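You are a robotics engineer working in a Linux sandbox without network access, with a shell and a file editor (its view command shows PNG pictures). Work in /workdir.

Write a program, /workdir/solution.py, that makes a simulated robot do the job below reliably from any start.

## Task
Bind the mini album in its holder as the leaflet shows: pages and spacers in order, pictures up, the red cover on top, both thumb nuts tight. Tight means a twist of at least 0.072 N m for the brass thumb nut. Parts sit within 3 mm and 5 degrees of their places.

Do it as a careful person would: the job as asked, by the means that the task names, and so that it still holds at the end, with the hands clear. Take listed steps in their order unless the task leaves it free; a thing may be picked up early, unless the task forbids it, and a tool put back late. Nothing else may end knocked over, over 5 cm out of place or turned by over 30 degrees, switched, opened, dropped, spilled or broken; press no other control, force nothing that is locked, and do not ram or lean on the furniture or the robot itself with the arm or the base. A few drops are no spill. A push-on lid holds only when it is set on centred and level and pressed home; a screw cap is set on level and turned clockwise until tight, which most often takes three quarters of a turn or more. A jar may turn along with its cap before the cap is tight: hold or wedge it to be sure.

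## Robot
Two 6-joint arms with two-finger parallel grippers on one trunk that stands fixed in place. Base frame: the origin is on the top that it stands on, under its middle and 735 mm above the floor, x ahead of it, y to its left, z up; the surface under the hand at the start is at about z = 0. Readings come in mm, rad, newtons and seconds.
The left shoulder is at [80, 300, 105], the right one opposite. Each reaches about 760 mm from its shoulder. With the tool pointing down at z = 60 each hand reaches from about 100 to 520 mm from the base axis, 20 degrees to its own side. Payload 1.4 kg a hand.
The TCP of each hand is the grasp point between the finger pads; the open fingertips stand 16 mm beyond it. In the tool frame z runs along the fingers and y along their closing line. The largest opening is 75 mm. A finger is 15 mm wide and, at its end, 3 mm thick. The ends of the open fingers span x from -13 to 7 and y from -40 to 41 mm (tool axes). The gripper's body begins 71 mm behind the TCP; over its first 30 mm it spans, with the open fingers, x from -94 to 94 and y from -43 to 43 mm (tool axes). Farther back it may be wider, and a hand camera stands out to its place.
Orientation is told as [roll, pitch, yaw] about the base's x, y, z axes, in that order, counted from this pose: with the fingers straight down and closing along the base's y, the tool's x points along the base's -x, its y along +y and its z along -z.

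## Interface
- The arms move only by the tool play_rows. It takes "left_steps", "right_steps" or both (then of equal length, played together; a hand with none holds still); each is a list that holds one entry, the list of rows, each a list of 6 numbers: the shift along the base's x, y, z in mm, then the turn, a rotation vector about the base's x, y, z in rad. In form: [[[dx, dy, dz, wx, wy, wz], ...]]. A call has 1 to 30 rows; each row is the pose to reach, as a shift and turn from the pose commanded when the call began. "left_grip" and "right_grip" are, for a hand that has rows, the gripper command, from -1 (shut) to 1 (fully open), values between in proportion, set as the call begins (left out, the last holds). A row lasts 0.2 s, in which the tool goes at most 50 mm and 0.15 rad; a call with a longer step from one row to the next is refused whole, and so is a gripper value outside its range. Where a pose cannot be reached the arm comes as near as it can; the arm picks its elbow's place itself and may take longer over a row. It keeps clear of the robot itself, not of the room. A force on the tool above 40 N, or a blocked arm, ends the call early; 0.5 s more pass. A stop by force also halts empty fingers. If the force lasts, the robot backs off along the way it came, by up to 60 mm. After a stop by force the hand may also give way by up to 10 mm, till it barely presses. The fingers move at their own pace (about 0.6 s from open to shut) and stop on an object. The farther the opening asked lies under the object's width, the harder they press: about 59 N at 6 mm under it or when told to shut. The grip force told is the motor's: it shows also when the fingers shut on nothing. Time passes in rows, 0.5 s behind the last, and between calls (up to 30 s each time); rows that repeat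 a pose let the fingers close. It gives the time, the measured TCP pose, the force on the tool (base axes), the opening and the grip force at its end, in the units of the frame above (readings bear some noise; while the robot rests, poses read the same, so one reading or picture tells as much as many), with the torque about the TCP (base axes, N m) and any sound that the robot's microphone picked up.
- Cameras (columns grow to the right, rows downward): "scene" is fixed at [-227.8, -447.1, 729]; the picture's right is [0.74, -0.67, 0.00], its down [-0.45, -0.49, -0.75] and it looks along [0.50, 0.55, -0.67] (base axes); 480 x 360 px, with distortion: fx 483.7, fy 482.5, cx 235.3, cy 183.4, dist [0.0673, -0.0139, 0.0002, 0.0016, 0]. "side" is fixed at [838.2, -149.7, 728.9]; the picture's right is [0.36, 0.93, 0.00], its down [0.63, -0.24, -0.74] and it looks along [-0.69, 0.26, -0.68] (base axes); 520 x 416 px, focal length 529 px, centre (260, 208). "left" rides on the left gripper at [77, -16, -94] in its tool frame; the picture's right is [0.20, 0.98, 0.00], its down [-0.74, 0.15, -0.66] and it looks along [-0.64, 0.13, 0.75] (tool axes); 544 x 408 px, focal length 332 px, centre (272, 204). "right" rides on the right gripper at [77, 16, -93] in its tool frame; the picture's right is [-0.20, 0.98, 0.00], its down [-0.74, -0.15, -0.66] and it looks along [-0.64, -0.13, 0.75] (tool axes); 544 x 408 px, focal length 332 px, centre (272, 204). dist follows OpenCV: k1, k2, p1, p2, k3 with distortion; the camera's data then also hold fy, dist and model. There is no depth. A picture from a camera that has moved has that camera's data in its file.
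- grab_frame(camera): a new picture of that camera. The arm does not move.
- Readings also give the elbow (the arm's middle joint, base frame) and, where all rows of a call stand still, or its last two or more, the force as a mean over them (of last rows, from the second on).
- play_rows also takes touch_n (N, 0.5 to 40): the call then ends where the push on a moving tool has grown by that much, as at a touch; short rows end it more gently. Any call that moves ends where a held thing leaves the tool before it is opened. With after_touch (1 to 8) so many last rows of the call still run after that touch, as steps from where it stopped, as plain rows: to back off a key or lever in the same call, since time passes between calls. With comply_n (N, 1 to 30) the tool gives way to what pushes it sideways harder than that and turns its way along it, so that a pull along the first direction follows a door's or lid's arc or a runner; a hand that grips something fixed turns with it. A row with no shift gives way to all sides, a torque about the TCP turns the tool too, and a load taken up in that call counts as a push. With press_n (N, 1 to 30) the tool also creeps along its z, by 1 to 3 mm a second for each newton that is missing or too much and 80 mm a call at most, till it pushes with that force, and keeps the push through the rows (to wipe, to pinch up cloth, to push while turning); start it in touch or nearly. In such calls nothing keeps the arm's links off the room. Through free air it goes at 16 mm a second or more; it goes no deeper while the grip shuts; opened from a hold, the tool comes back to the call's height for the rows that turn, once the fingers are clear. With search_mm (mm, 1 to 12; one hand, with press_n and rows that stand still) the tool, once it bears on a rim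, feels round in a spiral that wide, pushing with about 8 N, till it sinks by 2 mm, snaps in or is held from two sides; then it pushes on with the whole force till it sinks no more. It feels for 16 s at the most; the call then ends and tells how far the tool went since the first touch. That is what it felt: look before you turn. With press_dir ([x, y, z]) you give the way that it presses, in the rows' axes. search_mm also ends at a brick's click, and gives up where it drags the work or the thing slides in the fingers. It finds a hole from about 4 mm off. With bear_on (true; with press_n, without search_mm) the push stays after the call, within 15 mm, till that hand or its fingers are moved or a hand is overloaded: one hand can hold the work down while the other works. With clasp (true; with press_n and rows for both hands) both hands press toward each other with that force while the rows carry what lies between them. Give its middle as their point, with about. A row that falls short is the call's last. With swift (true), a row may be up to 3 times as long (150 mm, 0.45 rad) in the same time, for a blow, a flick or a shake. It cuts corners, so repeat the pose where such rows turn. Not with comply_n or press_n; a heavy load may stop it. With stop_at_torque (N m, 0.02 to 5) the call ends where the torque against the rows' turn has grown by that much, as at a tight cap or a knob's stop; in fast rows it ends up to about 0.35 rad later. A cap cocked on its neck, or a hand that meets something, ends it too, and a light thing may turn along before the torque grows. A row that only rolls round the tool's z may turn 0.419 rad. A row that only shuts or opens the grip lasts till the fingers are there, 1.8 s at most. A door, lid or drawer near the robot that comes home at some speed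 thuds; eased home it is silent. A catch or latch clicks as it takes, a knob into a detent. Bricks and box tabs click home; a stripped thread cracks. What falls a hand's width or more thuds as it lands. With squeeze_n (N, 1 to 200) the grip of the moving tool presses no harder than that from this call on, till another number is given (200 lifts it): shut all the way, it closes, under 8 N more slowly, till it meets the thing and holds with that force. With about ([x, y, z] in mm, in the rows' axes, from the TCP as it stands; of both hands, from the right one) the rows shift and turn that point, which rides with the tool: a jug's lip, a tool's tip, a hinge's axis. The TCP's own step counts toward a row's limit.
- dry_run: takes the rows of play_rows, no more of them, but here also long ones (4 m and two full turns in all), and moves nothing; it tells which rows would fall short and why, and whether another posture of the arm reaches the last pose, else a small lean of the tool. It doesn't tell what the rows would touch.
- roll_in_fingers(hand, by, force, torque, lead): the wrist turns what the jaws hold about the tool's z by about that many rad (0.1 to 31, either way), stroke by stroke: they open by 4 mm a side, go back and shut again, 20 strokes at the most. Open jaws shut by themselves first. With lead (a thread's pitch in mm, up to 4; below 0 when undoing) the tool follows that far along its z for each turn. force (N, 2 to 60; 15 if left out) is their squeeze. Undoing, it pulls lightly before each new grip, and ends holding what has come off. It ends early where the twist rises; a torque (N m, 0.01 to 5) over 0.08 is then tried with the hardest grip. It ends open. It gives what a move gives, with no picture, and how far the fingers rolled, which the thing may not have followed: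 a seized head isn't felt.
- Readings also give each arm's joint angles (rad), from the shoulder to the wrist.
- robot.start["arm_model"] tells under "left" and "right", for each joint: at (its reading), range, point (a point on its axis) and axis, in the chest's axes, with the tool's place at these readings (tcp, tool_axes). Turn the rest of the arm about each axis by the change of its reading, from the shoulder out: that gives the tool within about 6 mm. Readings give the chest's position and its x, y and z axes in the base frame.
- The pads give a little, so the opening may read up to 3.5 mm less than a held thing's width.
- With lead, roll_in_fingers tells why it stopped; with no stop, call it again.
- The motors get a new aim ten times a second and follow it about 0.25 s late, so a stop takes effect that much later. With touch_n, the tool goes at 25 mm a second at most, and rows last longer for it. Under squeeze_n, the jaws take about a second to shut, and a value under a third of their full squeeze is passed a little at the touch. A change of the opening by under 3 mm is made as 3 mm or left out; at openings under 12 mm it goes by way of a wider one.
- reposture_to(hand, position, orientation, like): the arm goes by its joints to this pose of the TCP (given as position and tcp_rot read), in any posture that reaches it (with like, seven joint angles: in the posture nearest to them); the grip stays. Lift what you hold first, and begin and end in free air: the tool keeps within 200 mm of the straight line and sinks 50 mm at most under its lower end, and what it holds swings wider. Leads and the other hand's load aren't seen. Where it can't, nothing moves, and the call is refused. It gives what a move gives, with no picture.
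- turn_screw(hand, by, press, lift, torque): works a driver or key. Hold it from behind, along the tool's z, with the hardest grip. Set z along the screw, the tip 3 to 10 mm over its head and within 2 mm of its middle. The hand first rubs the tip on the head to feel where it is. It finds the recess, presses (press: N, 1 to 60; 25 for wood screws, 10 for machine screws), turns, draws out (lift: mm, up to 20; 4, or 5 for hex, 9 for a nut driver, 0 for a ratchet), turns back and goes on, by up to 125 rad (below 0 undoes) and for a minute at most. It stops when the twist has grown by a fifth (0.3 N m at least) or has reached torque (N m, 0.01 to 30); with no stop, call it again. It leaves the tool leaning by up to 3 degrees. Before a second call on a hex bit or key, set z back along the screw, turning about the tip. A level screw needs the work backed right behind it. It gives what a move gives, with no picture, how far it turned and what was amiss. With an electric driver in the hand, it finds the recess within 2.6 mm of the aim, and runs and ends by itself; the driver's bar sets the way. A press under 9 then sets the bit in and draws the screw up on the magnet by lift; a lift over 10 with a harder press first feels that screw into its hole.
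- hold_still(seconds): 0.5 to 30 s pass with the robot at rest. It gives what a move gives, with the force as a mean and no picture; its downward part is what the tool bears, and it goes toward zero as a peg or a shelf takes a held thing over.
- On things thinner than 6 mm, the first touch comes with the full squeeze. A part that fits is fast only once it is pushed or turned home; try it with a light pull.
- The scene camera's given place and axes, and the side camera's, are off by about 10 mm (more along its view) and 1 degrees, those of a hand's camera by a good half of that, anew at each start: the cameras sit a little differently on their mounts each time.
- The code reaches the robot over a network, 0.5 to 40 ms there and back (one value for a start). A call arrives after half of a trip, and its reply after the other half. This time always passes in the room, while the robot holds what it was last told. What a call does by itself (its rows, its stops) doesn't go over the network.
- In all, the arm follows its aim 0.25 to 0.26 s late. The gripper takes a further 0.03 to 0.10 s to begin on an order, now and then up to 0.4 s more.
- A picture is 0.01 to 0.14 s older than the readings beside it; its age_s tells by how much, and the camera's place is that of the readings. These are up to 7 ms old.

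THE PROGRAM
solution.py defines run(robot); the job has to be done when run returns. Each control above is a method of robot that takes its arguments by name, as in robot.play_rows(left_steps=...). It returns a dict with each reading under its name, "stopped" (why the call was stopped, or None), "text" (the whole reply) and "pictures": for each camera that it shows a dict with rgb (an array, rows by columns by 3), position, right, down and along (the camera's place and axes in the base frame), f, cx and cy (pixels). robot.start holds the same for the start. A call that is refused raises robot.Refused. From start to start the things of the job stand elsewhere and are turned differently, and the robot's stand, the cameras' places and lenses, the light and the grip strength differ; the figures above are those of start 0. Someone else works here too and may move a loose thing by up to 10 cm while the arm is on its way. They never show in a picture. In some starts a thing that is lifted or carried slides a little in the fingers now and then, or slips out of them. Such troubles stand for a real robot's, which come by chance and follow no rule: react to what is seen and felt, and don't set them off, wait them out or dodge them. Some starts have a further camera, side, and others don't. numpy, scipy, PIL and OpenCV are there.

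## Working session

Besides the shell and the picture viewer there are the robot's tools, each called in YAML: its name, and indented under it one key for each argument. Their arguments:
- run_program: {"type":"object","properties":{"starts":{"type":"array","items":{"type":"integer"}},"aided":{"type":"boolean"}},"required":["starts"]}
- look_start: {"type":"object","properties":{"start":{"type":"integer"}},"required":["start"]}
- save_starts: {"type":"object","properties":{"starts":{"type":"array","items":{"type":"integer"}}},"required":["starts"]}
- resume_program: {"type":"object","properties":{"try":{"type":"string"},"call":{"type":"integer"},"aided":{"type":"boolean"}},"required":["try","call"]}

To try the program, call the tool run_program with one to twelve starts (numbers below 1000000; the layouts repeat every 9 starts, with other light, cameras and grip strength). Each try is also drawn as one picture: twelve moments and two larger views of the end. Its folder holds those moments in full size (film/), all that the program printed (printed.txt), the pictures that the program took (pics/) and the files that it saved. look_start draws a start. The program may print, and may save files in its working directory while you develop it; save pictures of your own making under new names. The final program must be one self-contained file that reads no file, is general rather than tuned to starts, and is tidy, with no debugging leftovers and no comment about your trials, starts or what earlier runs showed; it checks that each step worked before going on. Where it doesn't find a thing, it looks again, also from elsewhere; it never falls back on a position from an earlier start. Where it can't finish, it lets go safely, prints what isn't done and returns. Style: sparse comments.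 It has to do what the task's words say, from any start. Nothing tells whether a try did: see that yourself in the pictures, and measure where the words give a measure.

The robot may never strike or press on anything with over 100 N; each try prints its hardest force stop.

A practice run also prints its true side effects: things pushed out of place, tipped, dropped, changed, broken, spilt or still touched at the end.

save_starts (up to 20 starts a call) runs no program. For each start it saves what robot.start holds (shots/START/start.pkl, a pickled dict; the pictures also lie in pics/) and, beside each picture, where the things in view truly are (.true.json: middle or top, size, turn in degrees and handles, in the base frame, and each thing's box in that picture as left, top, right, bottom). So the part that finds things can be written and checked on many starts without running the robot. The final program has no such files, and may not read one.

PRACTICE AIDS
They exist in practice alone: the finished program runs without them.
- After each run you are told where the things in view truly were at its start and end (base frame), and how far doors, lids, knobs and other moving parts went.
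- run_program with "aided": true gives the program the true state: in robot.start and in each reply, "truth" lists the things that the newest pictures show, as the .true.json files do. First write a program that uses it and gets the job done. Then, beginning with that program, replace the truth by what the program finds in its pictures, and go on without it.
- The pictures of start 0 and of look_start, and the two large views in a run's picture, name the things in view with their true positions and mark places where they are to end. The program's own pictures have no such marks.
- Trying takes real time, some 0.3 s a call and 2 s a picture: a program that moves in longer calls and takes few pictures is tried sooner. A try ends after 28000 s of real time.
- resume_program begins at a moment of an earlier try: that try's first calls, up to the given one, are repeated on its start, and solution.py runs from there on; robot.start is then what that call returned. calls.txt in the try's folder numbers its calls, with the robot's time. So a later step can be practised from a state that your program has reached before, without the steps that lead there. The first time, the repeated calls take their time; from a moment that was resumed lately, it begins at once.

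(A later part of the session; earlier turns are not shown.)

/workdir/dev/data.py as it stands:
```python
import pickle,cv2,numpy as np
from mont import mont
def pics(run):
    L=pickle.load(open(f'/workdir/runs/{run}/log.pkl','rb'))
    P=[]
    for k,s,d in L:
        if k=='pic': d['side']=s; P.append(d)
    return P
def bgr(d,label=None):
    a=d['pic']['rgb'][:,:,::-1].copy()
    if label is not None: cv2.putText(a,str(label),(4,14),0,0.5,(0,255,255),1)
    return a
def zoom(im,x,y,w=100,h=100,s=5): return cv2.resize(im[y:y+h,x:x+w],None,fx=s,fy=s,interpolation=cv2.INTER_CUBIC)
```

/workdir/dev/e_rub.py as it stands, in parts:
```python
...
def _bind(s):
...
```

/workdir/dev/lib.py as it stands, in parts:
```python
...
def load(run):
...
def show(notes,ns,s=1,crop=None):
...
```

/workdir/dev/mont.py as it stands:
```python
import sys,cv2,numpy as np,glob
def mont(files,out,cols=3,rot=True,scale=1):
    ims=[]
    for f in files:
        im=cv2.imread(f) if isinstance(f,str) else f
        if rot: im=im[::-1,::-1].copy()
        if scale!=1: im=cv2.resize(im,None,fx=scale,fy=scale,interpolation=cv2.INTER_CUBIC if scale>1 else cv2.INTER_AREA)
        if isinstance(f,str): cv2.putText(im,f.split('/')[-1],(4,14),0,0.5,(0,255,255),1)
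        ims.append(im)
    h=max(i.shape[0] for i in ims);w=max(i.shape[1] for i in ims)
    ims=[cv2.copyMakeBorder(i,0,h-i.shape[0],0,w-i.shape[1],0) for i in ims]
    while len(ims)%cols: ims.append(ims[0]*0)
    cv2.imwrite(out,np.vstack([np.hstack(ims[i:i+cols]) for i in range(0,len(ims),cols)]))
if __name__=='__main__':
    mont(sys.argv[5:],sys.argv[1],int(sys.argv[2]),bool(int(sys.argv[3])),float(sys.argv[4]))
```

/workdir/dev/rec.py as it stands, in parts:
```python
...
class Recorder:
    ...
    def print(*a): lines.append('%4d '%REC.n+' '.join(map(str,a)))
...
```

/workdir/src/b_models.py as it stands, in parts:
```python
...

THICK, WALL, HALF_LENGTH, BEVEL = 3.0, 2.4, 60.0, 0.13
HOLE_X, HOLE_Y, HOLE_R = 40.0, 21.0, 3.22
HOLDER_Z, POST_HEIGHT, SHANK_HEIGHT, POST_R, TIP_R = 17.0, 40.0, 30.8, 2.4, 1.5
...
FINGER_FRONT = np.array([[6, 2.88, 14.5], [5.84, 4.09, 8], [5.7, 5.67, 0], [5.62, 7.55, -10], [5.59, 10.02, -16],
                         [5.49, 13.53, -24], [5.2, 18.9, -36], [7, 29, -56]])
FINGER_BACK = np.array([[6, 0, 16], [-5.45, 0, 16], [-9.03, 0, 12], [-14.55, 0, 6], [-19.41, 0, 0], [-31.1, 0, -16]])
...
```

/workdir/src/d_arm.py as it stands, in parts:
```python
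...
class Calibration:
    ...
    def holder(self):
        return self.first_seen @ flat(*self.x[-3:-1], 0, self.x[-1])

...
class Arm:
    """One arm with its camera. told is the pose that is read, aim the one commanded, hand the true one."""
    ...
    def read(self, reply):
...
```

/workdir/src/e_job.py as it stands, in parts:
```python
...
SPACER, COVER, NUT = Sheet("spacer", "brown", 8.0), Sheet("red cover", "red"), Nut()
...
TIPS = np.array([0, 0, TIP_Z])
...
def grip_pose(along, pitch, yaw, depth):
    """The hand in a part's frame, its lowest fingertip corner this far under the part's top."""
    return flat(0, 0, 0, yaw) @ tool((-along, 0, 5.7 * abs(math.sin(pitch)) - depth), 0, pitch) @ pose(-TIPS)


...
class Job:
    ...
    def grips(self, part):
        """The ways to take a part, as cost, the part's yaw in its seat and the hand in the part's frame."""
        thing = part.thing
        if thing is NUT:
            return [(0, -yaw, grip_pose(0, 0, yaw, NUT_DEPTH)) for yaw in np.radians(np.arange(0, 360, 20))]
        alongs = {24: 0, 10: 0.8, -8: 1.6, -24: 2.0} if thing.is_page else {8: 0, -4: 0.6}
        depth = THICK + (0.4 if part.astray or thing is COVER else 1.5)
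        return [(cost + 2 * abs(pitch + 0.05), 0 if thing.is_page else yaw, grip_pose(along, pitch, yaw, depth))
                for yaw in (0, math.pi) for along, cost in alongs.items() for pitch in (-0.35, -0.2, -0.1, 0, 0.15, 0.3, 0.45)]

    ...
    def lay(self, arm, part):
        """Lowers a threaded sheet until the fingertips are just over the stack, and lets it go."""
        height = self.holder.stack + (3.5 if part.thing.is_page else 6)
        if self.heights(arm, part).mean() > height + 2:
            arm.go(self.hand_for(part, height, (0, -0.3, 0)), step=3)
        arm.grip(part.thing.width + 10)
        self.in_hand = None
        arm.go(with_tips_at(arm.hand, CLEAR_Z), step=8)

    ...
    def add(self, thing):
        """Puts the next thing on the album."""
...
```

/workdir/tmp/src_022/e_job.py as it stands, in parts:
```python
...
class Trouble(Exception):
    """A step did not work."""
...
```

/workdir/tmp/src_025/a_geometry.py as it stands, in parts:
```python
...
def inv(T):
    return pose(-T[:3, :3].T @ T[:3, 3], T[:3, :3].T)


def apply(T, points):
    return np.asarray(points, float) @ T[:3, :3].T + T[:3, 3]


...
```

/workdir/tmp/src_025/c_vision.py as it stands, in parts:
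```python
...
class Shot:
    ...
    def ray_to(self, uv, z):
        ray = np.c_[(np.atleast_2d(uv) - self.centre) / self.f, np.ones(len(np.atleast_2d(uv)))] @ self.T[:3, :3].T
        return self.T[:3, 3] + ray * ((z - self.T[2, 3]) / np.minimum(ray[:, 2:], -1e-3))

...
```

```bash
cd /workdir; cat dev/lib.py; grep -n 'slid\|^ *[0-9]* [a-z]' runs/028_start107/out.txt | grep -v '^[0-9]*: *[0-9]*    [a-r t-z]' | cut -c1-170 | head -40; python3 - <<'E'
import json,glob
for s in range(9):
  for cam in ('side','scene','left','right'):
    for f in glob.glob(f'/workdir/shots/{s}/pics/*{cam}*.true.json'):
        d=json.load(open(f))
        for t in (d if isinstance(d,list) else d.get('things',d)):
            if 'rest' in t['name'] and cam=='side': print(s,t['name'],t['centre'],t['size'],t['yaw'])
E
```

```text
import sys,glob,pickle
sys.path.insert(0,'/workdir/dev')
from data import *
for _f in sorted(glob.glob('/workdir/src/*.py')): exec(compile(open(_f).read(),_f,'exec'))
np.set_printoptions(precision=2,suppress=True,linewidth=170)
def camT(p): return pose(p['position'],Rotation.from_matrix(np.c_[p['right'],p['down'],p['along']]).as_matrix())
def draw(shot,items,s=1):
    im=shot.image[:,:,::-1].copy();im[shot.free==0]=im[shot.free==0]*0.9+(12,0,12)
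    im=cv2.resize(im.clip(0,255).astype(np.uint8),None,fx=s,fy=s,interpolation=cv2.INTER_CUBIC)
    for thing,T in items:
        f=T if isinstance(T,Fit) else None;T=f.T if f else T
        e=thing.edges(apply(inv(T),shot.T[:3,3]));uv=(shot.project(T,e[:,:3])+.5)*s-.5
        for i,u in enumerate(uv):
            c=(0,255,0) if f is None or len(f.good)!=len(uv) or f.good[i] else (0,0,255) if f.seen[i] else (255,128,0)
            x,y=np.round(u).astype(int)
            if 0<=x<im.shape[1] and 0<=y<im.shape[0]: im[y:y+1+(s>1),x:x+1+(s>1)]=c
    return im
THINGS={t.name:t for t in ORDER+[NUT]}
def load(run):
    if len(run)<4: run=sorted(glob.glob(f'/workdir/runs/{run}*'))[0].split('/')[-1]
    L=pickle.load(open(f'/workdir/runs/{run}/log.pkl','rb'));notes=[];pic=truth=None
    for e in L:
        if e[0]=='grab_frame': pic=e[2]['pictures'][e[1]['camera']];truth=e[2].get('truth')
        if e[0]=='note':
            d=dict(e[2],tag=e[1],pic=pic,truth=truth)
            if 'shot' in d:
                s=Shot(pic,d['shot']['T']);s.free=np.unpackbits(d['shot']['free']).reshape(s.free.shape);d['shot']=s
            if 'fit' in d: f=object.__new__(Fit);f.__dict__.update(d['fit']);d['fit']=f
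            if e[1]=='holder': h=Holder();h.stack=d['thing'];d['thing']=h
            elif e[1]=='posts': d['thing']=Posts(d['thing'])
            elif d.get('thing') in THINGS: d['thing']=THINGS[d['thing']]
            notes.append(d)
    return L,notes
def show(notes,ns,s=1,crop=None):
    out=[]
    for n in ns:
        N=[d for d in notes if d['n']==n and 'fit' in d]
        if not N: continue
        sh=N[0]['shot'];items=[]
        for d in N:
            f=d['fit'];f2=object.__new__(Fit);f2.__dict__.update(f.__dict__,T=sh.T@inv(d['shot'].T)@f.T);items.append((d['thing'],f2))
        im=draw(sh,items,s)
        if crop: im=im[crop[1]*s:crop[3]*s,crop[0]*s:crop[2]*s].copy()
        cv2.putText(im,'%d %s'%(n,' '.join('%s %.2f'%(d['tag'],d['fit'].support) for d in N)),(4,14),0,0.5,(0,255,255),1);out.append(im)
    return out
38: 109 blue page right [ 198.4 -142.1   12. ] [-24.    0.   -4.5] pitch -0.0 cost 2.92 crowding 0.0
61: 162 spacer right [375.5 -88.4  11.2] [-8.   0.  -3.9] pitch -0.1 cost 3.2 crowding 0.0
81: 213 yellow page left [221.5 409.   12.1] [-24.    0.   -4.5] pitch -0.0 cost 1.99 crowding 0.0
97: 248 spacer left [369.2 278.   13. ] [ 8.  -0.  -4.5] pitch -0.0 cost 2.06 crowding 0.0
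113: 280 pink page left [177.6 -58.6  11.9] [-24.    0.   -4.5] pitch -0.0 cost 2.1 crowding 0.0
131: 315 spacer right [335.2 -66.3  11.2] [-8.   0.  -3.9] pitch -0.1 cost 3.14 crowding 0.0
186: 423 green page left [205.2 238.3  12. ] [-24.    0.   -3.6] pitch 0.15 cost 2.23 crowding 0.0
211: 470 spacer left [322.5 275.8  12.6] [ 8.  -0.  -4.5] pitch -0.0 cost 2.05 crowding 0.0
229: 520 title page left [213.5 325.7  12. ] [ 8.   0.  -3.6] pitch 0.15 cost 3.96 crowding 0.0
231: 533    slid? 0.64 0.96 [ -0.3   0.   -3.1   4.1 -77.8  -0.5]
232: 541 title page left [219.3 412.7  12. ] [-24.    0.   -4.5] pitch -0.0 cost 1.98 crowding 0.0
246: 571 red cover right [ 216.8 -228.    12. ] [-24.    0.   -3.4] pitch -0.0 cost 2.88 crowding 0.0
264: 614 thumb nut left [261.9 151.5  11. ] [ 0.   0.  -7.5] pitch -0.0 cost 1.89 crowding 0.0
305: 724 thumb nut left [387.8  44.6  11.4] [ 0.   0.  -7.5] pitch -0.0 cost 2.74 crowding 0.0
0 spacer rest [367.0, 233.0, 5.0] [80.0, 60.0, 9.0] -1.0
1 spacer rest [345.0, 212.0, 5.0] [80.0, 60.0, 9.0] 0.0
2 spacer rest [350.0, 219.0, 5.0] [80.0, 60.0, 9.0] 11.0
3 spacer rest [410.0, 243.0, 5.0] [80.0, 60.0, 9.0] 6.0
3 page rest [223.0, 307.0, 5.0] [250.0, 90.0, 9.0] -106.0
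4 spacer rest [341.0, 245.0, 5.0] [80.0, 60.0, 9.0] -23.0
5 spacer rest [347.0, 231.0, 5.0] [80.0, 60.0, 9.0] -1.0
5 page rest [227.0, 315.0, 5.0] [250.0, 90.0, 9.0] -95.0
6 spacer rest [336.0, 255.0, 5.0] [80.0, 60.0, 9.0] 17.0
7 spacer rest [399.0, 284.0, 5.0] [80.0, 60.0, 9.0] 17.0
7 page rest [268.0, 299.0, 5.0] [250.0, 90.0, 9.0] -91.0
8 spacer rest [339.0, 284.0, 5.0] [80.0, 60.0, 9.0] 4.0
```

```bash
cd /workdir/dev; python3 - <<'E'
from lib import *
L,N=load('028_start107')
ns=[d['n'] for d in N if d['tag']=='part']
print(ns)
mont(show(N,[472,474,522,525],2),'/workdir/tmp/a.png',2,False)
E
```

```text
[111, 113, 117, 164, 166, 169, 215, 217, 220, 250, 252, 255, 282, 284, 287, 317, 319, 322, 425, 427, 430, 472, 474, 478, 522, 524, 529, 543, 545, 547, 573, 575, 580, 616, 618, 621, 726, 728, 731]
```

View /workdir/tmp/a.png

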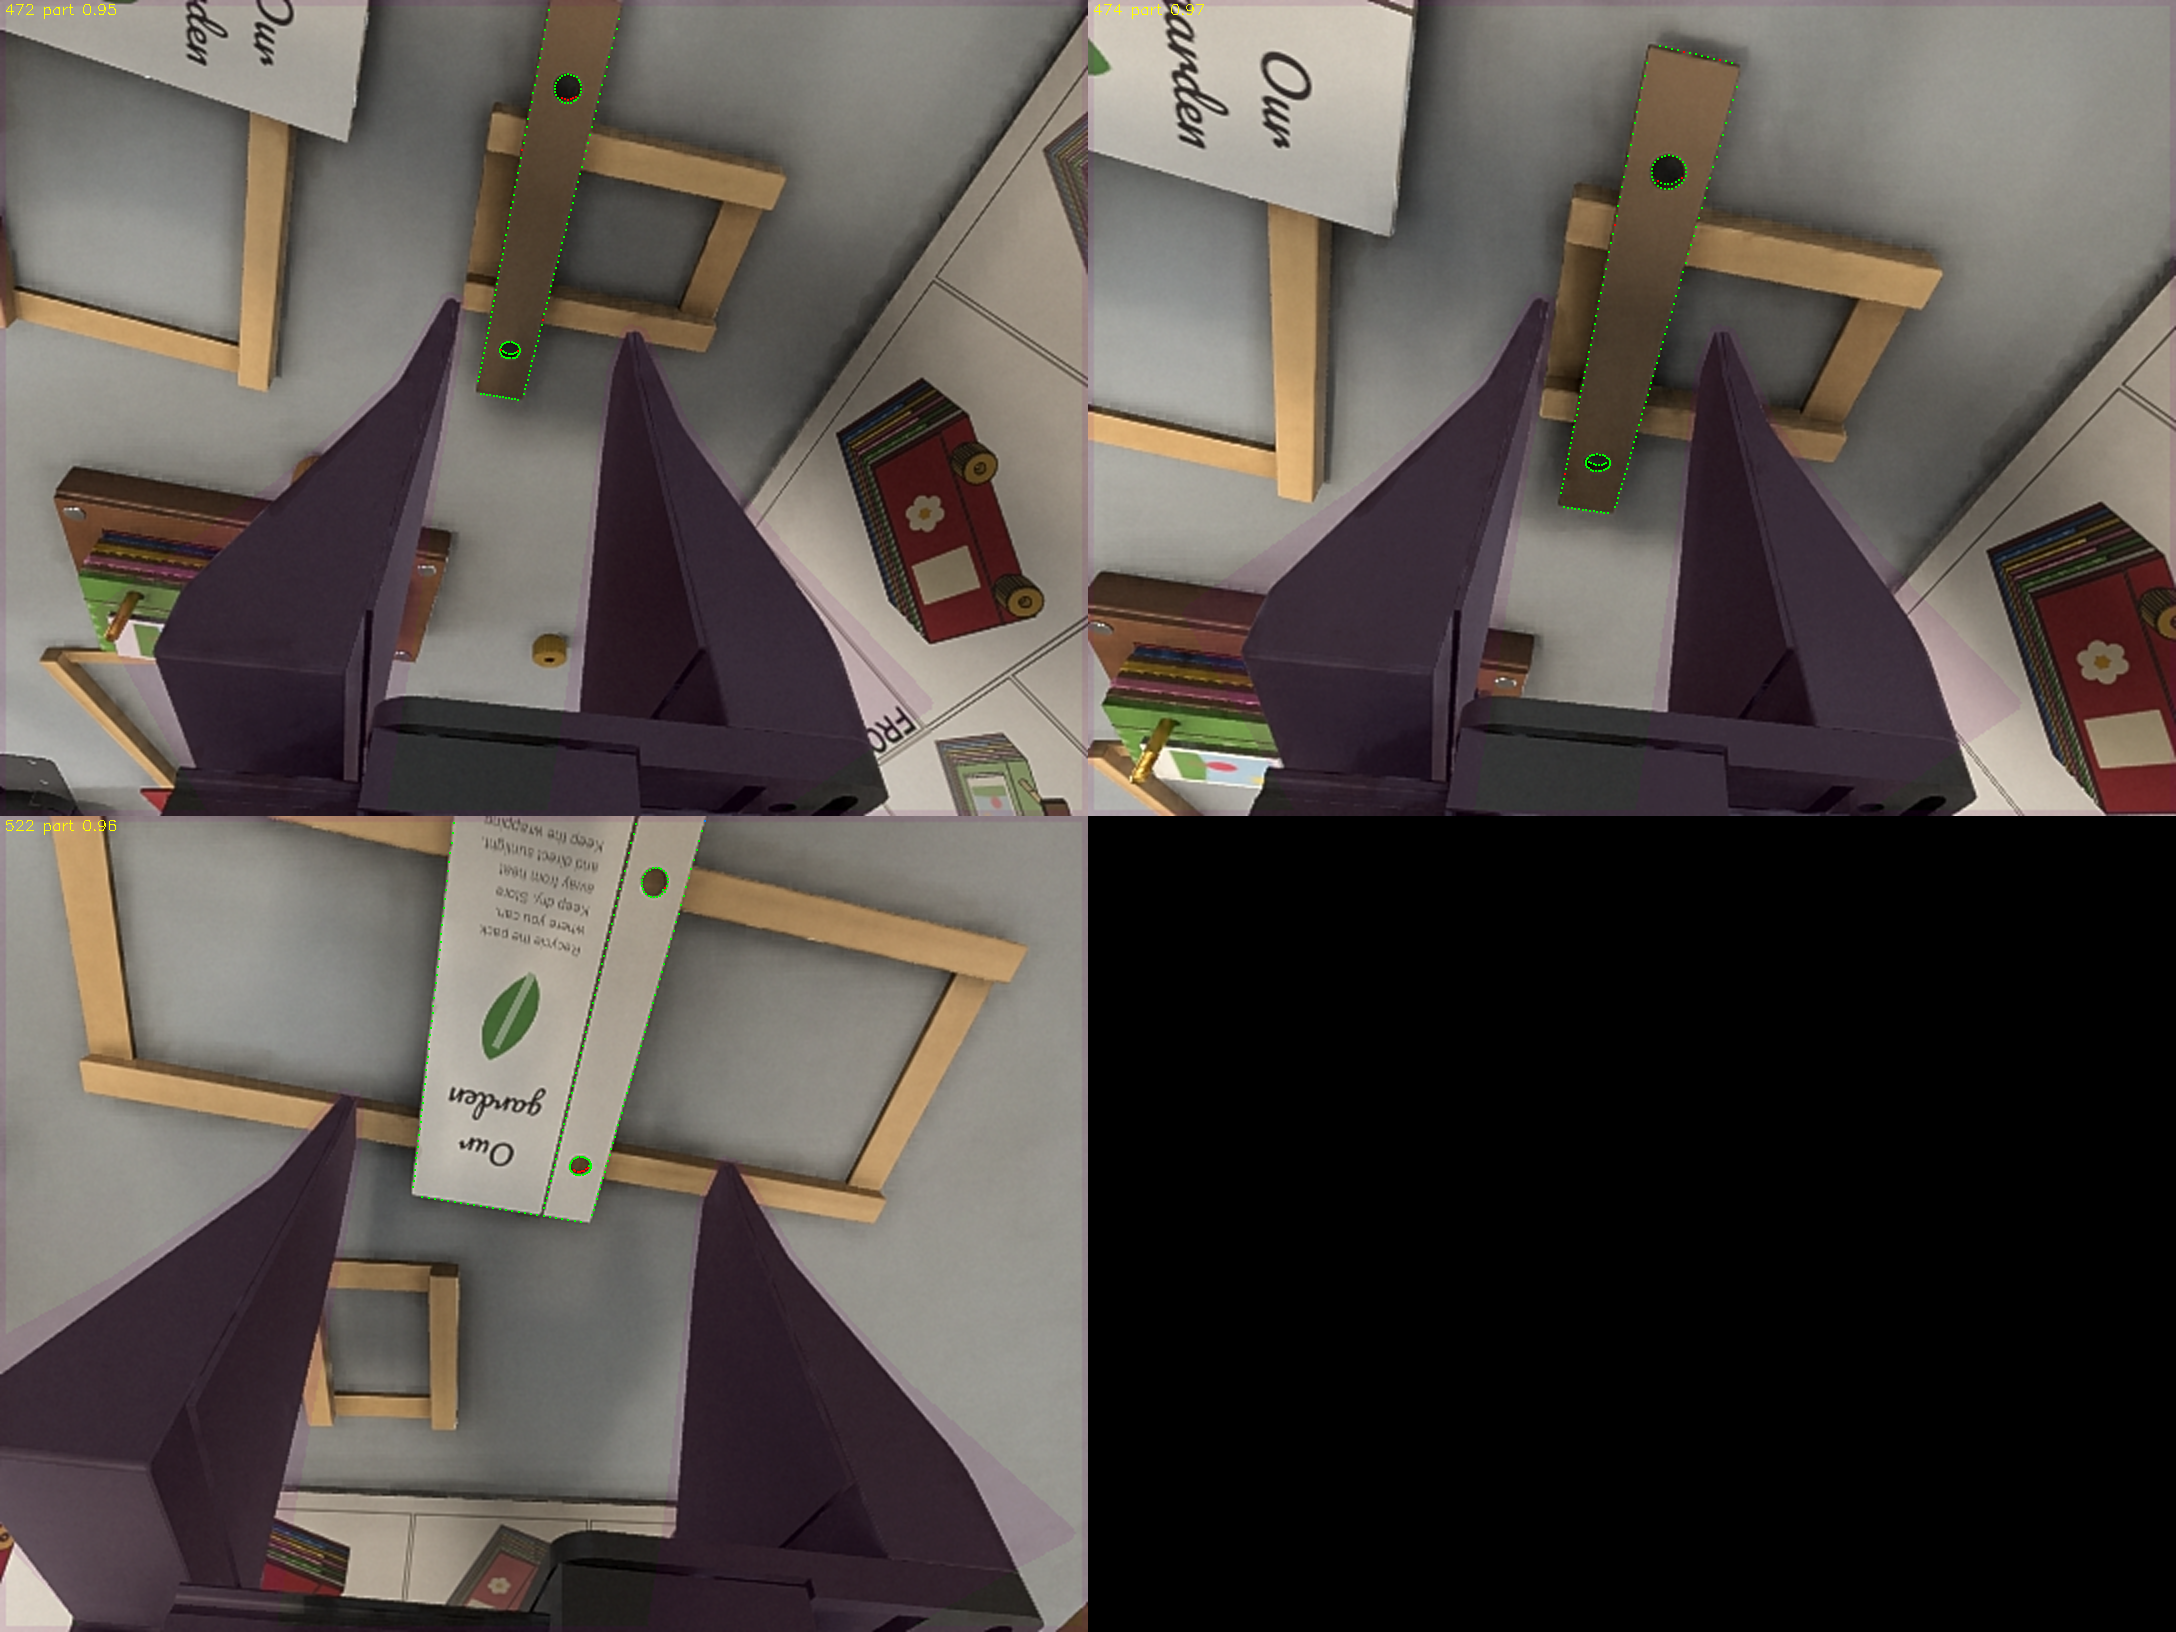

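```bash
cd /workdir/dev; python3 - <<'E'
from lib import *
L,N=load('028_start107')
def sh(n): return [d for d in N if d['n']==n and 'fit' in d][0]
d=sh(522); s=d['shot']; T=d['fit'].T
def P(u,v,z,off=(0,816)):
    uv=np.array([(u-off[0]+.5)/2-.5,(v-off[1]+.5)/2-.5])
    return apply(inv(T),s.ray_to(uv,T[2,3]-12+z)[0])
print('rail ends',P(1027,949,9),P(1012,981,9),P(886,1198,9),P(877,1221,9))
for z in (0,2,3,4,5,6,7,9): print(z,'outer',P(988,982,z),P(870,1192,z),'inner',P(953,974,z),P(850,1183,z))
print('left rail end',P(80,1060,9),P(84,1088,9))
for z in (0,2,3,4,5,6,7,9): print(z,'outer',P(53,818,z),P(92,1054,z),'inner',P(104,818,z),P(131,1058,z))
d=sh(474); s=d['shot']; T=d['fit'].T
o=(1088,0)
print('spacer rail ends',P(1942,270,9,o),P(1926,308,9,o),P(1845,435,9,o),P(1834,461,9,o))
for z in (0,2,3,4,5,6,7,9): print(z,'outer',P(1905,306,z,o),P(1836,420,z,o),'inner',P(1862,298,z,o),P(1803,412,z,o))
E
```

```text
rail ends [-44.07 124.19  -3.01] [-35.85 125.01  -3.01] [ 34.67 123.87  -3.02] [ 43.61 125.19  -3.02]
0 outer [-33.45 125.08 -12.01] [ 37.7  123.96 -12.02] inner [-33.48 113.89 -12.01] [ 35.67 115.5  -12.02]
2 outer [-33.64 123.64 -10.01] [ 36.77 122.53 -10.02] inner [-33.67 112.56 -10.01] [ 34.77 114.16 -10.02]
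3 outer [-33.74 122.92  -9.01] [ 36.31 121.81  -9.02] inner [-33.77 111.9   -9.01] [ 34.31 113.49  -9.02]
4 outer [-33.84 122.2   -8.01] [ 35.84 121.1   -8.02] inner [-33.87 111.24  -8.01] [ 33.86 112.82  -8.02]
5 outer [-33.93 121.48  -7.01] [ 35.38 120.39  -7.02] inner [-33.96 110.57  -7.01] [ 33.41 112.15  -7.02]
6 outer [-34.03 120.76  -6.01] [ 34.92 119.67  -6.02] inner [-34.06 109.91  -6.01] [ 32.95 111.47  -6.02]
7 outer [-34.12 120.04  -5.01] [ 34.45 118.96  -5.02] inner [-34.15 109.25  -5.01] [ 32.5  110.8   -5.02]
9 outer [-34.32 118.6   -3.01] [ 33.52 117.53  -3.02] inner [-34.35 107.92  -3.01] [ 31.59 109.46  -3.02]
left rail end [  35.03 -124.04   -2.99] [  43.51 -124.32   -2.99]
0 outer [ -23.53 -125.52  -11.98] [  36.72 -125.7   -11.99] inner [ -25.98 -113.48  -11.98] [  35.84 -114.84  -11.99]
2 outer [ -23.83 -124.37   -9.98] [  35.8  -124.55   -9.99] inner [ -26.25 -112.45   -9.98] [  34.93 -113.8    -9.99]
3 outer [ -23.97 -123.79   -8.98] [  35.34 -123.98   -8.99] inner [ -26.38 -111.94   -8.98] [  34.47 -113.28   -8.99]
4 outer [ -24.12 -123.22   -7.98] [  34.88 -123.4    -7.99] inner [ -26.52 -111.43   -7.98] [  34.02 -112.76   -7.99]
5 outer [ -24.27 -122.65   -6.98] [  34.42 -122.82   -6.99] inner [ -26.65 -110.91   -6.98] [  33.57 -112.24   -6.99]
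6 outer [ -24.42 -122.07   -5.98] [  33.96 -122.25   -5.99] inner [ -26.79 -110.4    -5.98] [  33.11 -111.72   -5.99]
7 outer [ -24.56 -121.5    -4.98] [  33.51 -121.67   -4.99] inner [ -26.92 -109.89   -4.98] [  32.66 -111.2    -4.99]
9 outer [ -24.86 -120.35   -2.98] [  32.59 -120.52   -2.99] inner [ -27.19 -108.86   -2.98] [  31.75 -110.16   -2.99]
spacer rail ends [-30.15  62.06  -3.03] [-20.74  63.37  -3.02] [19.35 61.78 -2.99] [29.06 62.85 -2.98]
0 outer [-15.47  63.9  -12.02] [ 22.21  62.59 -11.98] inner [-15.42  53.07 -12.01] [ 21.34  52.75 -11.98]
2 outer [-16.53  62.72 -10.02] [20.59 61.44 -9.99] inner [-16.48  52.06 -10.02] [19.73 51.74 -9.99]
3 outer [-17.06  62.13  -9.02] [19.77 60.86 -8.99] inner [-17.02  51.55  -9.02] [18.92 51.24 -8.99]
4 outer [-17.6   61.55  -8.02] [18.96 60.28 -7.99] inner [-17.55  51.04  -8.02] [18.11 50.73 -7.99]
5 outer [-18.13  60.96  -7.02] [18.15 59.71 -6.99] inner [-18.08  50.54  -7.02] [17.31 50.23 -6.99]
6 outer [-18.66  60.37  -6.02] [17.33 59.13 -5.99] inner [-18.62  50.03  -6.02] [16.5  49.72 -5.99]
7 outer [-19.2   59.79  -5.02] [16.52 58.55 -4.99] inner [-19.15  49.53  -5.02] [15.69 49.22 -4.99]
9 outer [-20.26  58.61  -3.02] [14.89 57.4  -2.99] inner [-20.22  48.51  -3.02] [14.08 48.21 -2.99]
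```

```bash
cd /workdir/dev; python3 - <<'E'
from lib import *
pts=np.vstack([np.linspace(a,b,30) for P in (FINGER_BACK,FINGER_FRONT) for a,b in zip(P,P[1:])])
for depth in (4.5,5.5,6.0,6.5):
    print('depth',depth)
    for along,rail in ((24,35),(-24,35),(8,20),(-4,20)):
        row=[]
        for pitch in (-0.35,-0.2,-0.1,0,0.15,0.3,0.45):
            p=apply(grip_pose(along,pitch,0,depth),pts)
            low=p[p[:,2]<-3+0.8]
            row.append(rail-np.abs(low[:,0]).max())
        print('  ',along,np.round(row,1))
E
grep -h 'pitch' ../runs/02[578]*/out.txt | awk '{for(i=1;i<=NF;i++) if($i=="pitch") print $2, $(i+1)}' | sort | uniq -c
```

```text
depth 4.5
   24 [ 4.6  4.7  4.8  5.   5.1  9.  11.6]
   -24 [10.3  5.7  4.8  3.6  2.9  2.1  0.9]
   8 [ 5.6  5.7  5.8  6.   6.1 10.  12.6]
   -4 [15.3 10.7  9.8  8.6  7.9  7.1  5.9]
depth 5.5
   24 [4.2 4.5 4.7 5.  5.1 6.  9.5]
   -24 [ 7.4  5.1  4.1  2.7  1.8  0.5 -1.7]
   8 [ 5.2  5.5  5.7  6.   6.1  7.  10.5]
   -4 [12.4 10.1  9.1  7.7  6.8  5.5  3.3]
depth 6.0
   24 [4.1 4.4 4.7 5.  5.1 5.3 8.4]
   -24 [ 6.3  4.8  3.7  2.2  1.3 -0.3 -2.8]
   8 [5.1 5.4 5.7 6.  6.1 6.3 9.4]
   -4 [11.3  9.8  8.7  7.2  6.3  4.7  2.2]
depth 6.5
   24 [3.8 4.3 4.7 5.  5.1 5.3 7.4]
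   -24 [ 5.7  4.4  3.3  1.8  0.6 -1.2 -4.1]
   8 [4.8 5.3 5.7 6.  6.1 6.3 8.4]
   -4 [10.7  9.4  8.3  6.8  5.6  3.8  0.9]
      3 blue -0.0
      2 blue -0.1
      1 blue -0.2
      2 green -0.0
      2 green -0.1
      2 green 0.15
      4 pink -0.0
      2 pink -0.1
      3 red -0.0
      1 red -0.1
      2 red -0.2
      7 spacer -0.0
      7 spacer -0.1
      2 spacer -0.2
      2 spacer -0.35
      5 spacer 0.1
      2 spacer 0.35
     12 thumb -0.0
      3 title -0.0
      1 title -0.1
      5 title 0.15
      2 title 0.3
      4 yellow -0.0
      1 yellow 0.15
      1 yellow 0.3
```

```bash
cd /workdir; cp -r src tmp/src_028; python3 - <<'E'
p='src/e_job.py';t=open(p).read()
t=t.replace('''        alongs = {24: 0, 10: 0.8, -8: 1.6, -24: 2.0} if thing.is_page else {8: 0, -4: 0.6}
        depth = THICK + (0.4 if part.astray or thing is COVER else 1.5)
''','''        alongs = {24: 0, 10: 0.8, -8: 1.6, -22: 2.0} if thing.is_page else {8: 0, -4: 0.6}
        over_stack = SHANK_HEIGHT - 4.8 - self.holder.stack - (0 if thing.is_page else PHOTO)
        depth = THICK + np.clip(0 if part.astray else over_stack, 0.4, 3.0)
''')
t=t.replace("height = self.holder.stack + (3.5 if part.thing.is_page else 6)","height = self.holder.stack + 4.8 + (0 if part.thing.is_page else PHOTO)")
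open(p,'w').write(t)
p='src/b_models.py';t=open(p).read()
t=t.replace("THICK, WALL, HALF_LENGTH, BEVEL = 3.0, 2.4, 60.0, 0.13","THICK, PHOTO, WALL, HALF_LENGTH, BEVEL = 3.0, 3.0, 2.4, 60.0, 0.13")
open(p,'w').write(t)
E
cat > dev/exp_drop.py <<'E'
# practice only: lets go of each part once, to exercise the recovery
_play=Arm.play; _bind=Job.bind; DROP={'job':None,'done':set(),'calls':0}
def _bind2(self):
    DROP['job']=self; _bind(self)
Job.bind=_bind2
def _play2(self,path,grip=None,**options):
    job=DROP['job']
    if job is None or job.in_hand is None or job.on_posts is not None or grip is not None:
        DROP['calls']=0; return _play(self,path,grip,**options)
    k=12-len(job.todo); DROP['calls']+=1
    offset=int(abs(job.robot.start['left_position'][2])*10)%3
    call,share=[(2,0.5),(3,0.45),(2,1.0),(3,0.8),(2,0.8),(3,0.25)][(k+2*offset)%6]
    if k in DROP['done'] or DROP['calls']!=call: return _play(self,path,grip,**options)
    DROP['done'].add(k); n=max(1,int(len(path)*share)); 
    _play(self,path[:n]); print('DROP',job.in_hand.thing.name,call,share,apply(self.hand,TIPS))
    _play(self,(path[n:]+path[-1:]*2)[:2],min(75,self.gap+6)); _play(self,[self.aim]*4,0)
    self.aim,self.aim_known=self.told,False
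    raise Trouble('dropped')
Arm.play=_play2
E
python3 dev/build.py dev/exp_drop.py
```

```text
1475 lines
```

run_program:
  starts: [109,113]
  aided: true

```text
start 109: the program ran to its end; ended at 1351 s after 1047 calls; force stops 0; side effects: none; picture: runs/029_start109/film.png
truly, at the start (base frame, mm): blue album page middle [219.0, -160.0, 12.0], turned -85.0 degrees; chipboard spacer middle [322.0, 212.0, 11.0], turned 0.0 degrees; yellow album page middle [236.0, 379.0, 12.0], turned -107.0 degrees; chipboard spacer middle [344.0, -111.0, 11.0], turned 23.0 degrees; pink album page middle [211.0, -73.0, 12.0], turned -85.0 degrees; chipboard spacer middle [368.0, 212.0, 11.0], turned 0.0 degrees; green album page middle [186.0, 210.0, 12.0], turned -107.0 degrees; chipboard spacer middle [386.0, -93.0, 11.0], turned 23.0 degrees; white title page middle [211.0, 294.0, 11.0], turned -107.0 degrees; album front cover middle [227.0, -248.0, 11.0], turned -85.0 degrees; brass thumb nut middle [357.0, 114.0, 6.0], turned -93.0 degrees; brass thumb nut middle [361.0, 21.0, 6.0], turned -88.0 degrees; album leaflet middle [521.0, 230.0, 133.0], turned -86.0 degrees; spacer rest middle [345.0, 212.0, 5.0], turned 0.0 degrees; letter t type block middle [549.0, -223.0, 12.0], turned 3.0 degrees; wood furniture strip middle [492.0, -155.0, 6.0], turned 90.0 degrees
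truly, at the end (base frame, mm): blue album page middle [242.0, 85.0, 20.0], turned -90.0 degrees; chipboard spacer middle [276.0, 145.0, 22.0], turned 46.0 degrees; yellow album page middle [242.0, 85.0, 26.0], turned -90.0 degrees; chipboard spacer middle [242.0, 106.0, 29.0], turned -90.0 degrees; pink album page middle [242.0, 85.0, 34.0], turned -90.0 degrees; chipboard spacer middle [242.0, 106.0, 21.0], turned 90.0 degrees; green album page middle [186.0, 210.0, 12.0], turned -107.0 degrees; chipboard spacer middle [249.0, 29.0, 2.0], turned -88.0 degrees; white title page middle [211.0, 294.0, 11.0], turned -107.0 degrees; album front cover middle [227.0, -248.0, 11.0], turned -85.0 degrees; brass thumb nut middle [357.0, 114.0, 6.0], turned -93.0 degrees; brass thumb nut middle [361.0, 21.0, 6.0], turned -88.0 degrees; page rest middle [211.0, 294.0, 5.0], turned -107.0 degrees; spacer rest middle [346.0, 212.0, 5.0], turned 0.0 degrees; page rest middle [219.0, -160.0, 5.0], turned -85.0 degrees; album leaflet middle [521.0, 230.0, 133.0], turned -86.0 degrees
wding 3.33
1044 Trouble: something is in the left hand's way
1044 Stopped because something is in the left hand's way. Not done: spacer, green page, spacer, title page, red cover, thumb nut, thumb nut 
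cpu 290

start 113: the program ran to its end; ended at 1406 s after 1096 calls; force stops 0; side effects: none; picture: runs/029_start113/film.png
truly, at the start (base frame, mm): blue album page middle [170.0, -140.0, 12.0], turned -83.0 degrees; chipboard spacer middle [324.0, 231.0, 11.0], turned -1.0 degrees; yellow album page middle [235.0, 403.0, 12.0], turned -95.0 degrees; chipboard spacer middle [322.0, -117.0, 11.0], turned 25.0 degrees; pink album page middle [159.0, -53.0, 12.0], turned -83.0 degrees; chipboard spacer middle [370.0, 230.0, 11.0], turned -1.0 degrees; green album page middle [219.0, 228.0, 12.0], turned -95.0 degrees; chipboard spacer middle [364.0, -97.0, 11.0], turned 25.0 degrees; white title page middle [227.0, 315.0, 11.0], turned -95.0 degrees; album front cover middle [181.0, -228.0, 11.0], turned -83.0 degrees; brass thumb nut middle [382.0, 125.0, 6.0], turned -65.0 degrees; brass thumb nut middle [358.0, 60.0, 6.0], turned -64.0 degrees; spacer rest middle [347.0, 231.0, 5.0], turned -1.0 degrees; album leaflet middle [524.0, 231.0, 133.0], turned -95.0 degrees; letter t type block middle [549.0, -223.0, 12.0], turned 3.0 degrees; page rest middle [227.0, 315.0, 5.0], turned -95.0 degrees
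truly, at the end (base frame, mm): blue album page middle [243.0, 84.0, 20.0], turned -90.0 degrees; chipboard spacer middle [300.0, 203.0, 7.0], turned 16.0 degrees; yellow album page middle [243.0, 84.0, 28.0], turned -90.0 degrees; chipboard spacer middle [242.0, 105.0, 21.0], turned -90.0 degrees; pink album page middle [243.0, 85.0, 34.0], turned -90.0 degrees; chipboard spacer middle [249.0, 65.0, 24.0], turned 105.0 degrees; green album page middle [219.0, 228.0, 12.0], turned -95.0 degrees; chipboard spacer middle [243.0, 105.0, 29.0], turned -90.0 degrees; white title page middle [227.0, 315.0, 11.0], turned -95.0 degrees; album front cover middle [181.0, -228.0, 11.0], turned -83.0 degrees; brass thumb nut middle [382.0, 125.0, 6.0], turned -65.0 degrees; brass thumb nut middle [358.0, 60.0, 6.0], turned -64.0 degrees; page rest middle [227.0, 315.0, 5.0], turned -95.0 degrees; spacer rest middle [346.0, 231.0, 5.0], turned -1.0 degrees; album leaflet middle [524.0, 231.0, 133.0], turned -95.0 degrees; spacer rest middle [344.0, -106.0, 5.0], turned 25.0 degrees
rouble: the spacer was not found
1093 Trouble: the spacer was not found
1093 Stopped because the spacer was not found. Not done: spacer, green page, spacer, title page, red cover, thumb nut, thumb nut 
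cpu 336
```

```bash
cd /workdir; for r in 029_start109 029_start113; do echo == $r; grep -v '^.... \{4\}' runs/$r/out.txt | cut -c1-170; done
```

```text
== 029_start109
 110 blue page right [ 228.4 -166.1   12. ] [-24.    0.   -5.4] pitch -0.1 cost 2.95 crowding 0.0
 119 DROP blue page 2 0.8 [ 204.6 -170.1   59.3]
 121 Trouble: dropped
 134 blue page right [ 227.7 -169.7   11.6] [-24.    0.   -2.8] pitch -0.1 cost 2.95 crowding 0.0
 240   through 1 4
 247 spacer left [333.4 201.   15.4] [ 8. -0. -6.] pitch -0.0 cost 2.09 crowding 0.0
 259 DROP spacer 3 0.25 [320.3 195.7  68.9]
 261 Trouble: dropped
 266 spacer left [379.8 199.5  15.7] [ 8.  -0.  -5.4] pitch 0.1 cost 2.09 crowding 0.0
 294   through 0 0
 300 yellow page left [252.2 371.1  12.1] [-24.   0.  -6.] pitch -0.0 cost 2.03 crowding 0.0
 311 DROP yellow page 2 0.5 [232.3 382.8  50.7]
 313 Trouble: dropped
 338 yellow page left [254.6 375.9  11.7] [-24.    0.   -3.4] pitch -0.0 cost 2.04 crowding 0.0
 362   through 0 0
 368 spacer left [321.3 184.5  11.5] [ 8.  -0.  -2.8] pitch 0.1 cost 2.03 crowding 0.0
 384 DROP spacer 3 0.45 [282.2 145.8  72.4]
 386 Trouble: dropped
 392 spacer right [ 356.7 -116.5   12.2] [-8.   0.  -4.9] pitch -0.2 cost 3.46 crowding 0.0
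 428   through 0 0
 439 pink page left [215.2 -74.1  12. ] [-24.    0.   -5.4] pitch -0.1 cost 2.38 crowding 0.0
 450 DROP pink page 2 1.0 [198.  -74.2  68.3]
 452 Trouble: dropped
 503 pink page left [222.  -72.6  11.5] [-24.    0.   -2.8] pitch -0.1 cost 2.39 crowding 0.0
 541   through 0 0
 548 spacer right [ 400.7 -103.8   12.4] [-8.   0.  -4.9] pitch -0.2 cost 3.63 crowding 0.0
 561 DROP spacer 3 0.8 [251.7  32.1  68.9]
 563 Trouble: dropped
 569 spacer left [255.5 108.   33.6] [ 8.  -0.  -2.8] pitch 0.1 cost 5.34 crowding 3.33
 571 Trouble: the spacer is not where it was
 688 spacer left [255.9  14.2  11.5] [-8.   0.  -2.8] pitch -0.1 cost 4.77 crowding 2.72
 693 Trouble: something is in the left hand's way
 819 spacer left [262.5  26.3   4.3] [-8.   0.  -2.8] pitch -0.1 cost 5.37 crowding 3.33
 824 Trouble: something is in the left hand's way
 933 spacer left [262.   27.9   5.4] [ 8.  -0.  -2.8] pitch 0.1 cost 5.37 crowding 3.33
 935 Trouble: the spacer is not where it was
1039 spacer left [259.8  26.6   3.7] [-8.   0.  -2.8] pitch -0.1 cost 5.37 crowding 3.33
1044 Trouble: something is in the left hand's way
1044 Stopped because something is in the left hand's way. Not done: spacer, green page, spacer, title page, red cover, thumb nut, thumb nut
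== 029_start113
 111 blue page right [ 162.1 -144.4   12. ] [-24.   0.  -6.] pitch -0.0 cost 2.94 crowding 0.0
 120 DROP blue page 2 1.0 [ 132.5 -153.1   69.7]
 122 Trouble: dropped
 135 blue page right [ 162.3 -146.7   11.8] [-24.    0.   -3.4] pitch -0.0 cost 2.93 crowding 0.0
 178   through 0 0
 185 spacer left [366.7 214.6  14.2] [ 8. -0. -6.] pitch -0.0 cost 2.04 crowding 0.0
 196 DROP spacer 3 0.8 [233.3  81.   63.4]
 198 Trouble: dropped
 204 spacer right [ 310.8 -130.6   11.4] [-8.   0.  -5.4] pitch -0.1 cost 3.16 crowding 0.0
 253   through 0 0
 260 yellow page left [238.3 394.3  12. ] [-24.   0.  -6.] pitch -0.0 cost 1.97 crowding 0.0
 269 DROP yellow page 2 0.8 [211.9 400.7  59.7]
 271 Trouble: dropped
 304 yellow page left [236.  395.3  12. ] [-24.    0.   -3.4] pitch -0.0 cost 1.97 crowding 0.0
 329   through 0 0
 339 spacer left [245.6  62.2  25.2] [-8.   0.  -3.4] pitch -0.0 cost 5.33 crowding 3.33
 341 Trouble: the spacer is not where it was
 345 spacer left [320.5 223.   11.7] [ 8.  -0.  -3.4] pitch -0.0 cost 2.02 crowding 0.0
 361 DROP spacer 3 0.25 [300.9 204.9  69.9]
 363 Trouble: dropped
 369 spacer right [ 351.1 -104.1   11.9] [-8.   0.  -5.4] pitch -0.1 cost 3.17 crowding 0.0
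 428   through 0 0
 439 pink page left [152.7 -58.2  12. ] [-24.   0.  -6.] pitch -0.0 cost 2.09 crowding 0.0
 450 DROP pink page 2 0.5 [124.3 -58.6  45.4]
 452 Trouble: dropped
 544 pink page left [149.4 -53.7  11.6] [-24.    0.   -3.4] pitch -0.0 cost 2.09 crowding 0.0
 572   through 0 0
 578 spacer left [240.2 101.   30.8] [ 8.  -0.  -2.8] pitch 0.1 cost 5.28 crowding 3.33
 580 Trouble: the spacer is not where it was
 693 Trouble: the spacer was not found
 793 Trouble: the spacer was not found
 897 Trouble: the spacer was not found
 986 Trouble: the spacer was not found
1093 Trouble: the spacer was not found
1093 Stopped because the spacer was not found. Not done: spacer, green page, spacer, title page, red cover, thumb nut, thumb nut
```

View /workdir/runs/029_start109/film.png

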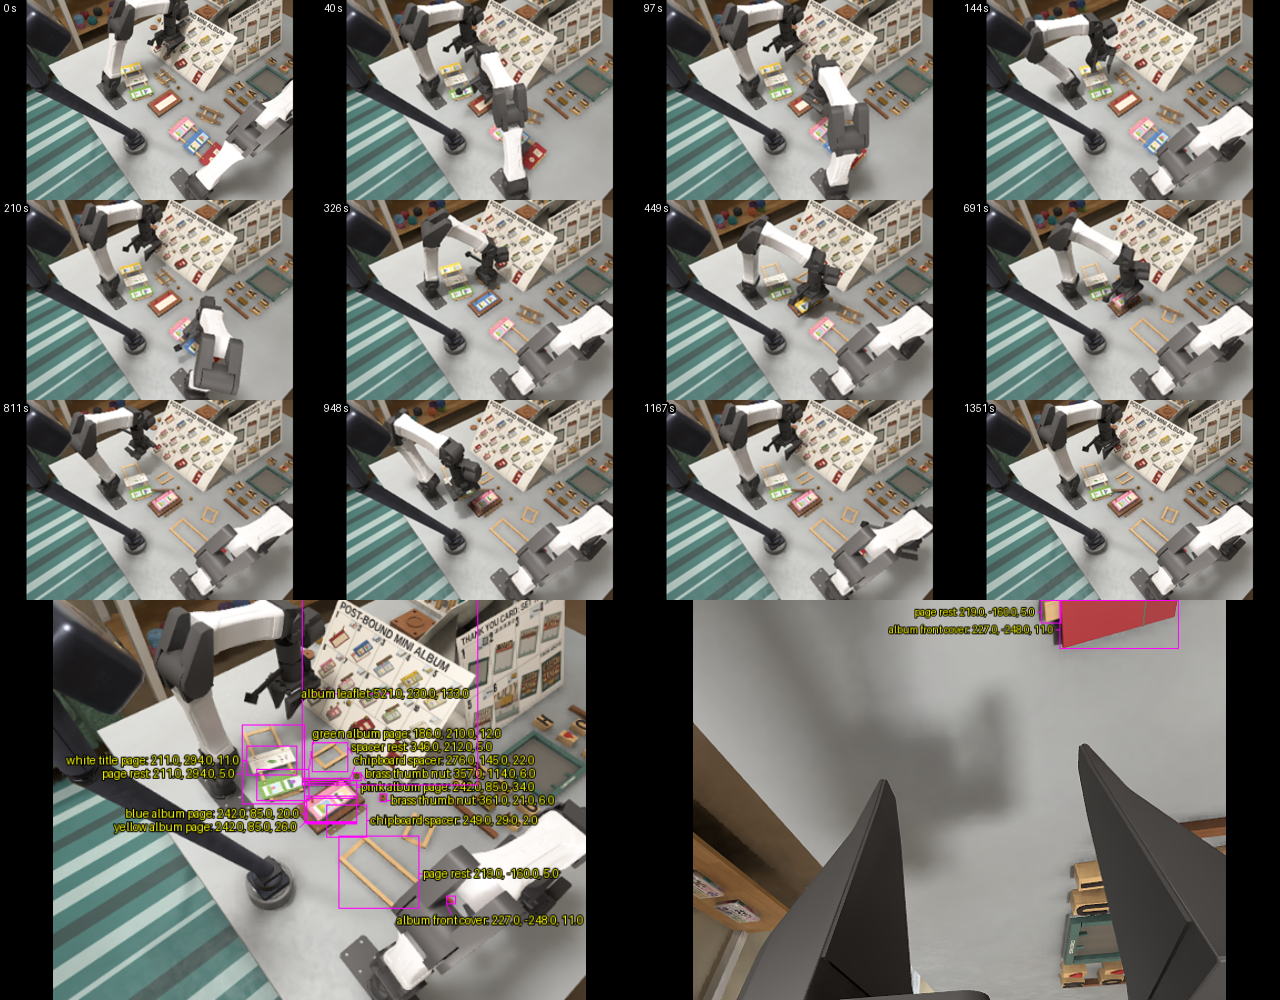

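```bash
cd /workdir/dev; cat data.py | head -40; python3 - <<'E'
from lib import *
out=[]
for run,ns in (('029_start109',[571,690,823]),('029_start113',[341,580])):
    L,N=load(run)
    print([ (d['n'],round(d['merit'],2)) for d in N if d['tag']=='part'][-22:])
    out+=show(N,ns,1)
    for d in N:
        if d['tag']=='holder': h=d['fit'].T
    print('holder',h[:3,3])
mont(out,'/workdir/tmp/a.png',3,False)
E
```

```text
import pickle,cv2,numpy as np
from mont import mont
def pics(run):
    L=pickle.load(open(f'/workdir/runs/{run}/log.pkl','rb'))
    P=[]
    for k,s,d in L:
        if k=='pic': d['side']=s; P.append(d)
    return P
def bgr(d,label=None):
    a=d['pic']['rgb'][:,:,::-1].copy()
    if label is not None: cv2.putText(a,str(label),(4,14),0,0.5,(0,255,255),1)
    return a
def zoom(im,x,y,w=100,h=100,s=5): return cv2.resize(im[y:y+h,x:x+w],None,fx=s,fy=s,interpolation=cv2.INTER_CUBIC)
[(379, 0.99), (394, 0.8), (396, 0.85), (398, 0.91), (441, 0.91), (443, 0.99), (447, 0.98), (505, 0.85), (507, 0.98), (511, 0.98), (550, 0.87), (552, 0.79), (554, 0.88), (556, 0.9), (571, 0.46), (690, 0.98), (692, 0.96), (821, 0.92), (823, 0.97), (935, 0.49), (1041, 0.9), (1043, 0.96)]
holder [253.4   81.47  17.26]
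[(264, 0.97), (266, 0.97), (306, 0.99), (308, 0.97), (310, 0.96), (341, 0.4), (347, 0.91), (349, 0.86), (351, 0.94), (353, 0.92), (356, 0.95), (371, 0.89), (373, 0.82), (377, 0.76), (379, 0.7), (441, 0.89), (443, 0.98), (447, 0.99), (546, 0.87), (548, 0.95), (551, 0.96), (580, 0.31)]
holder [233.84  79.26  17.69]
```

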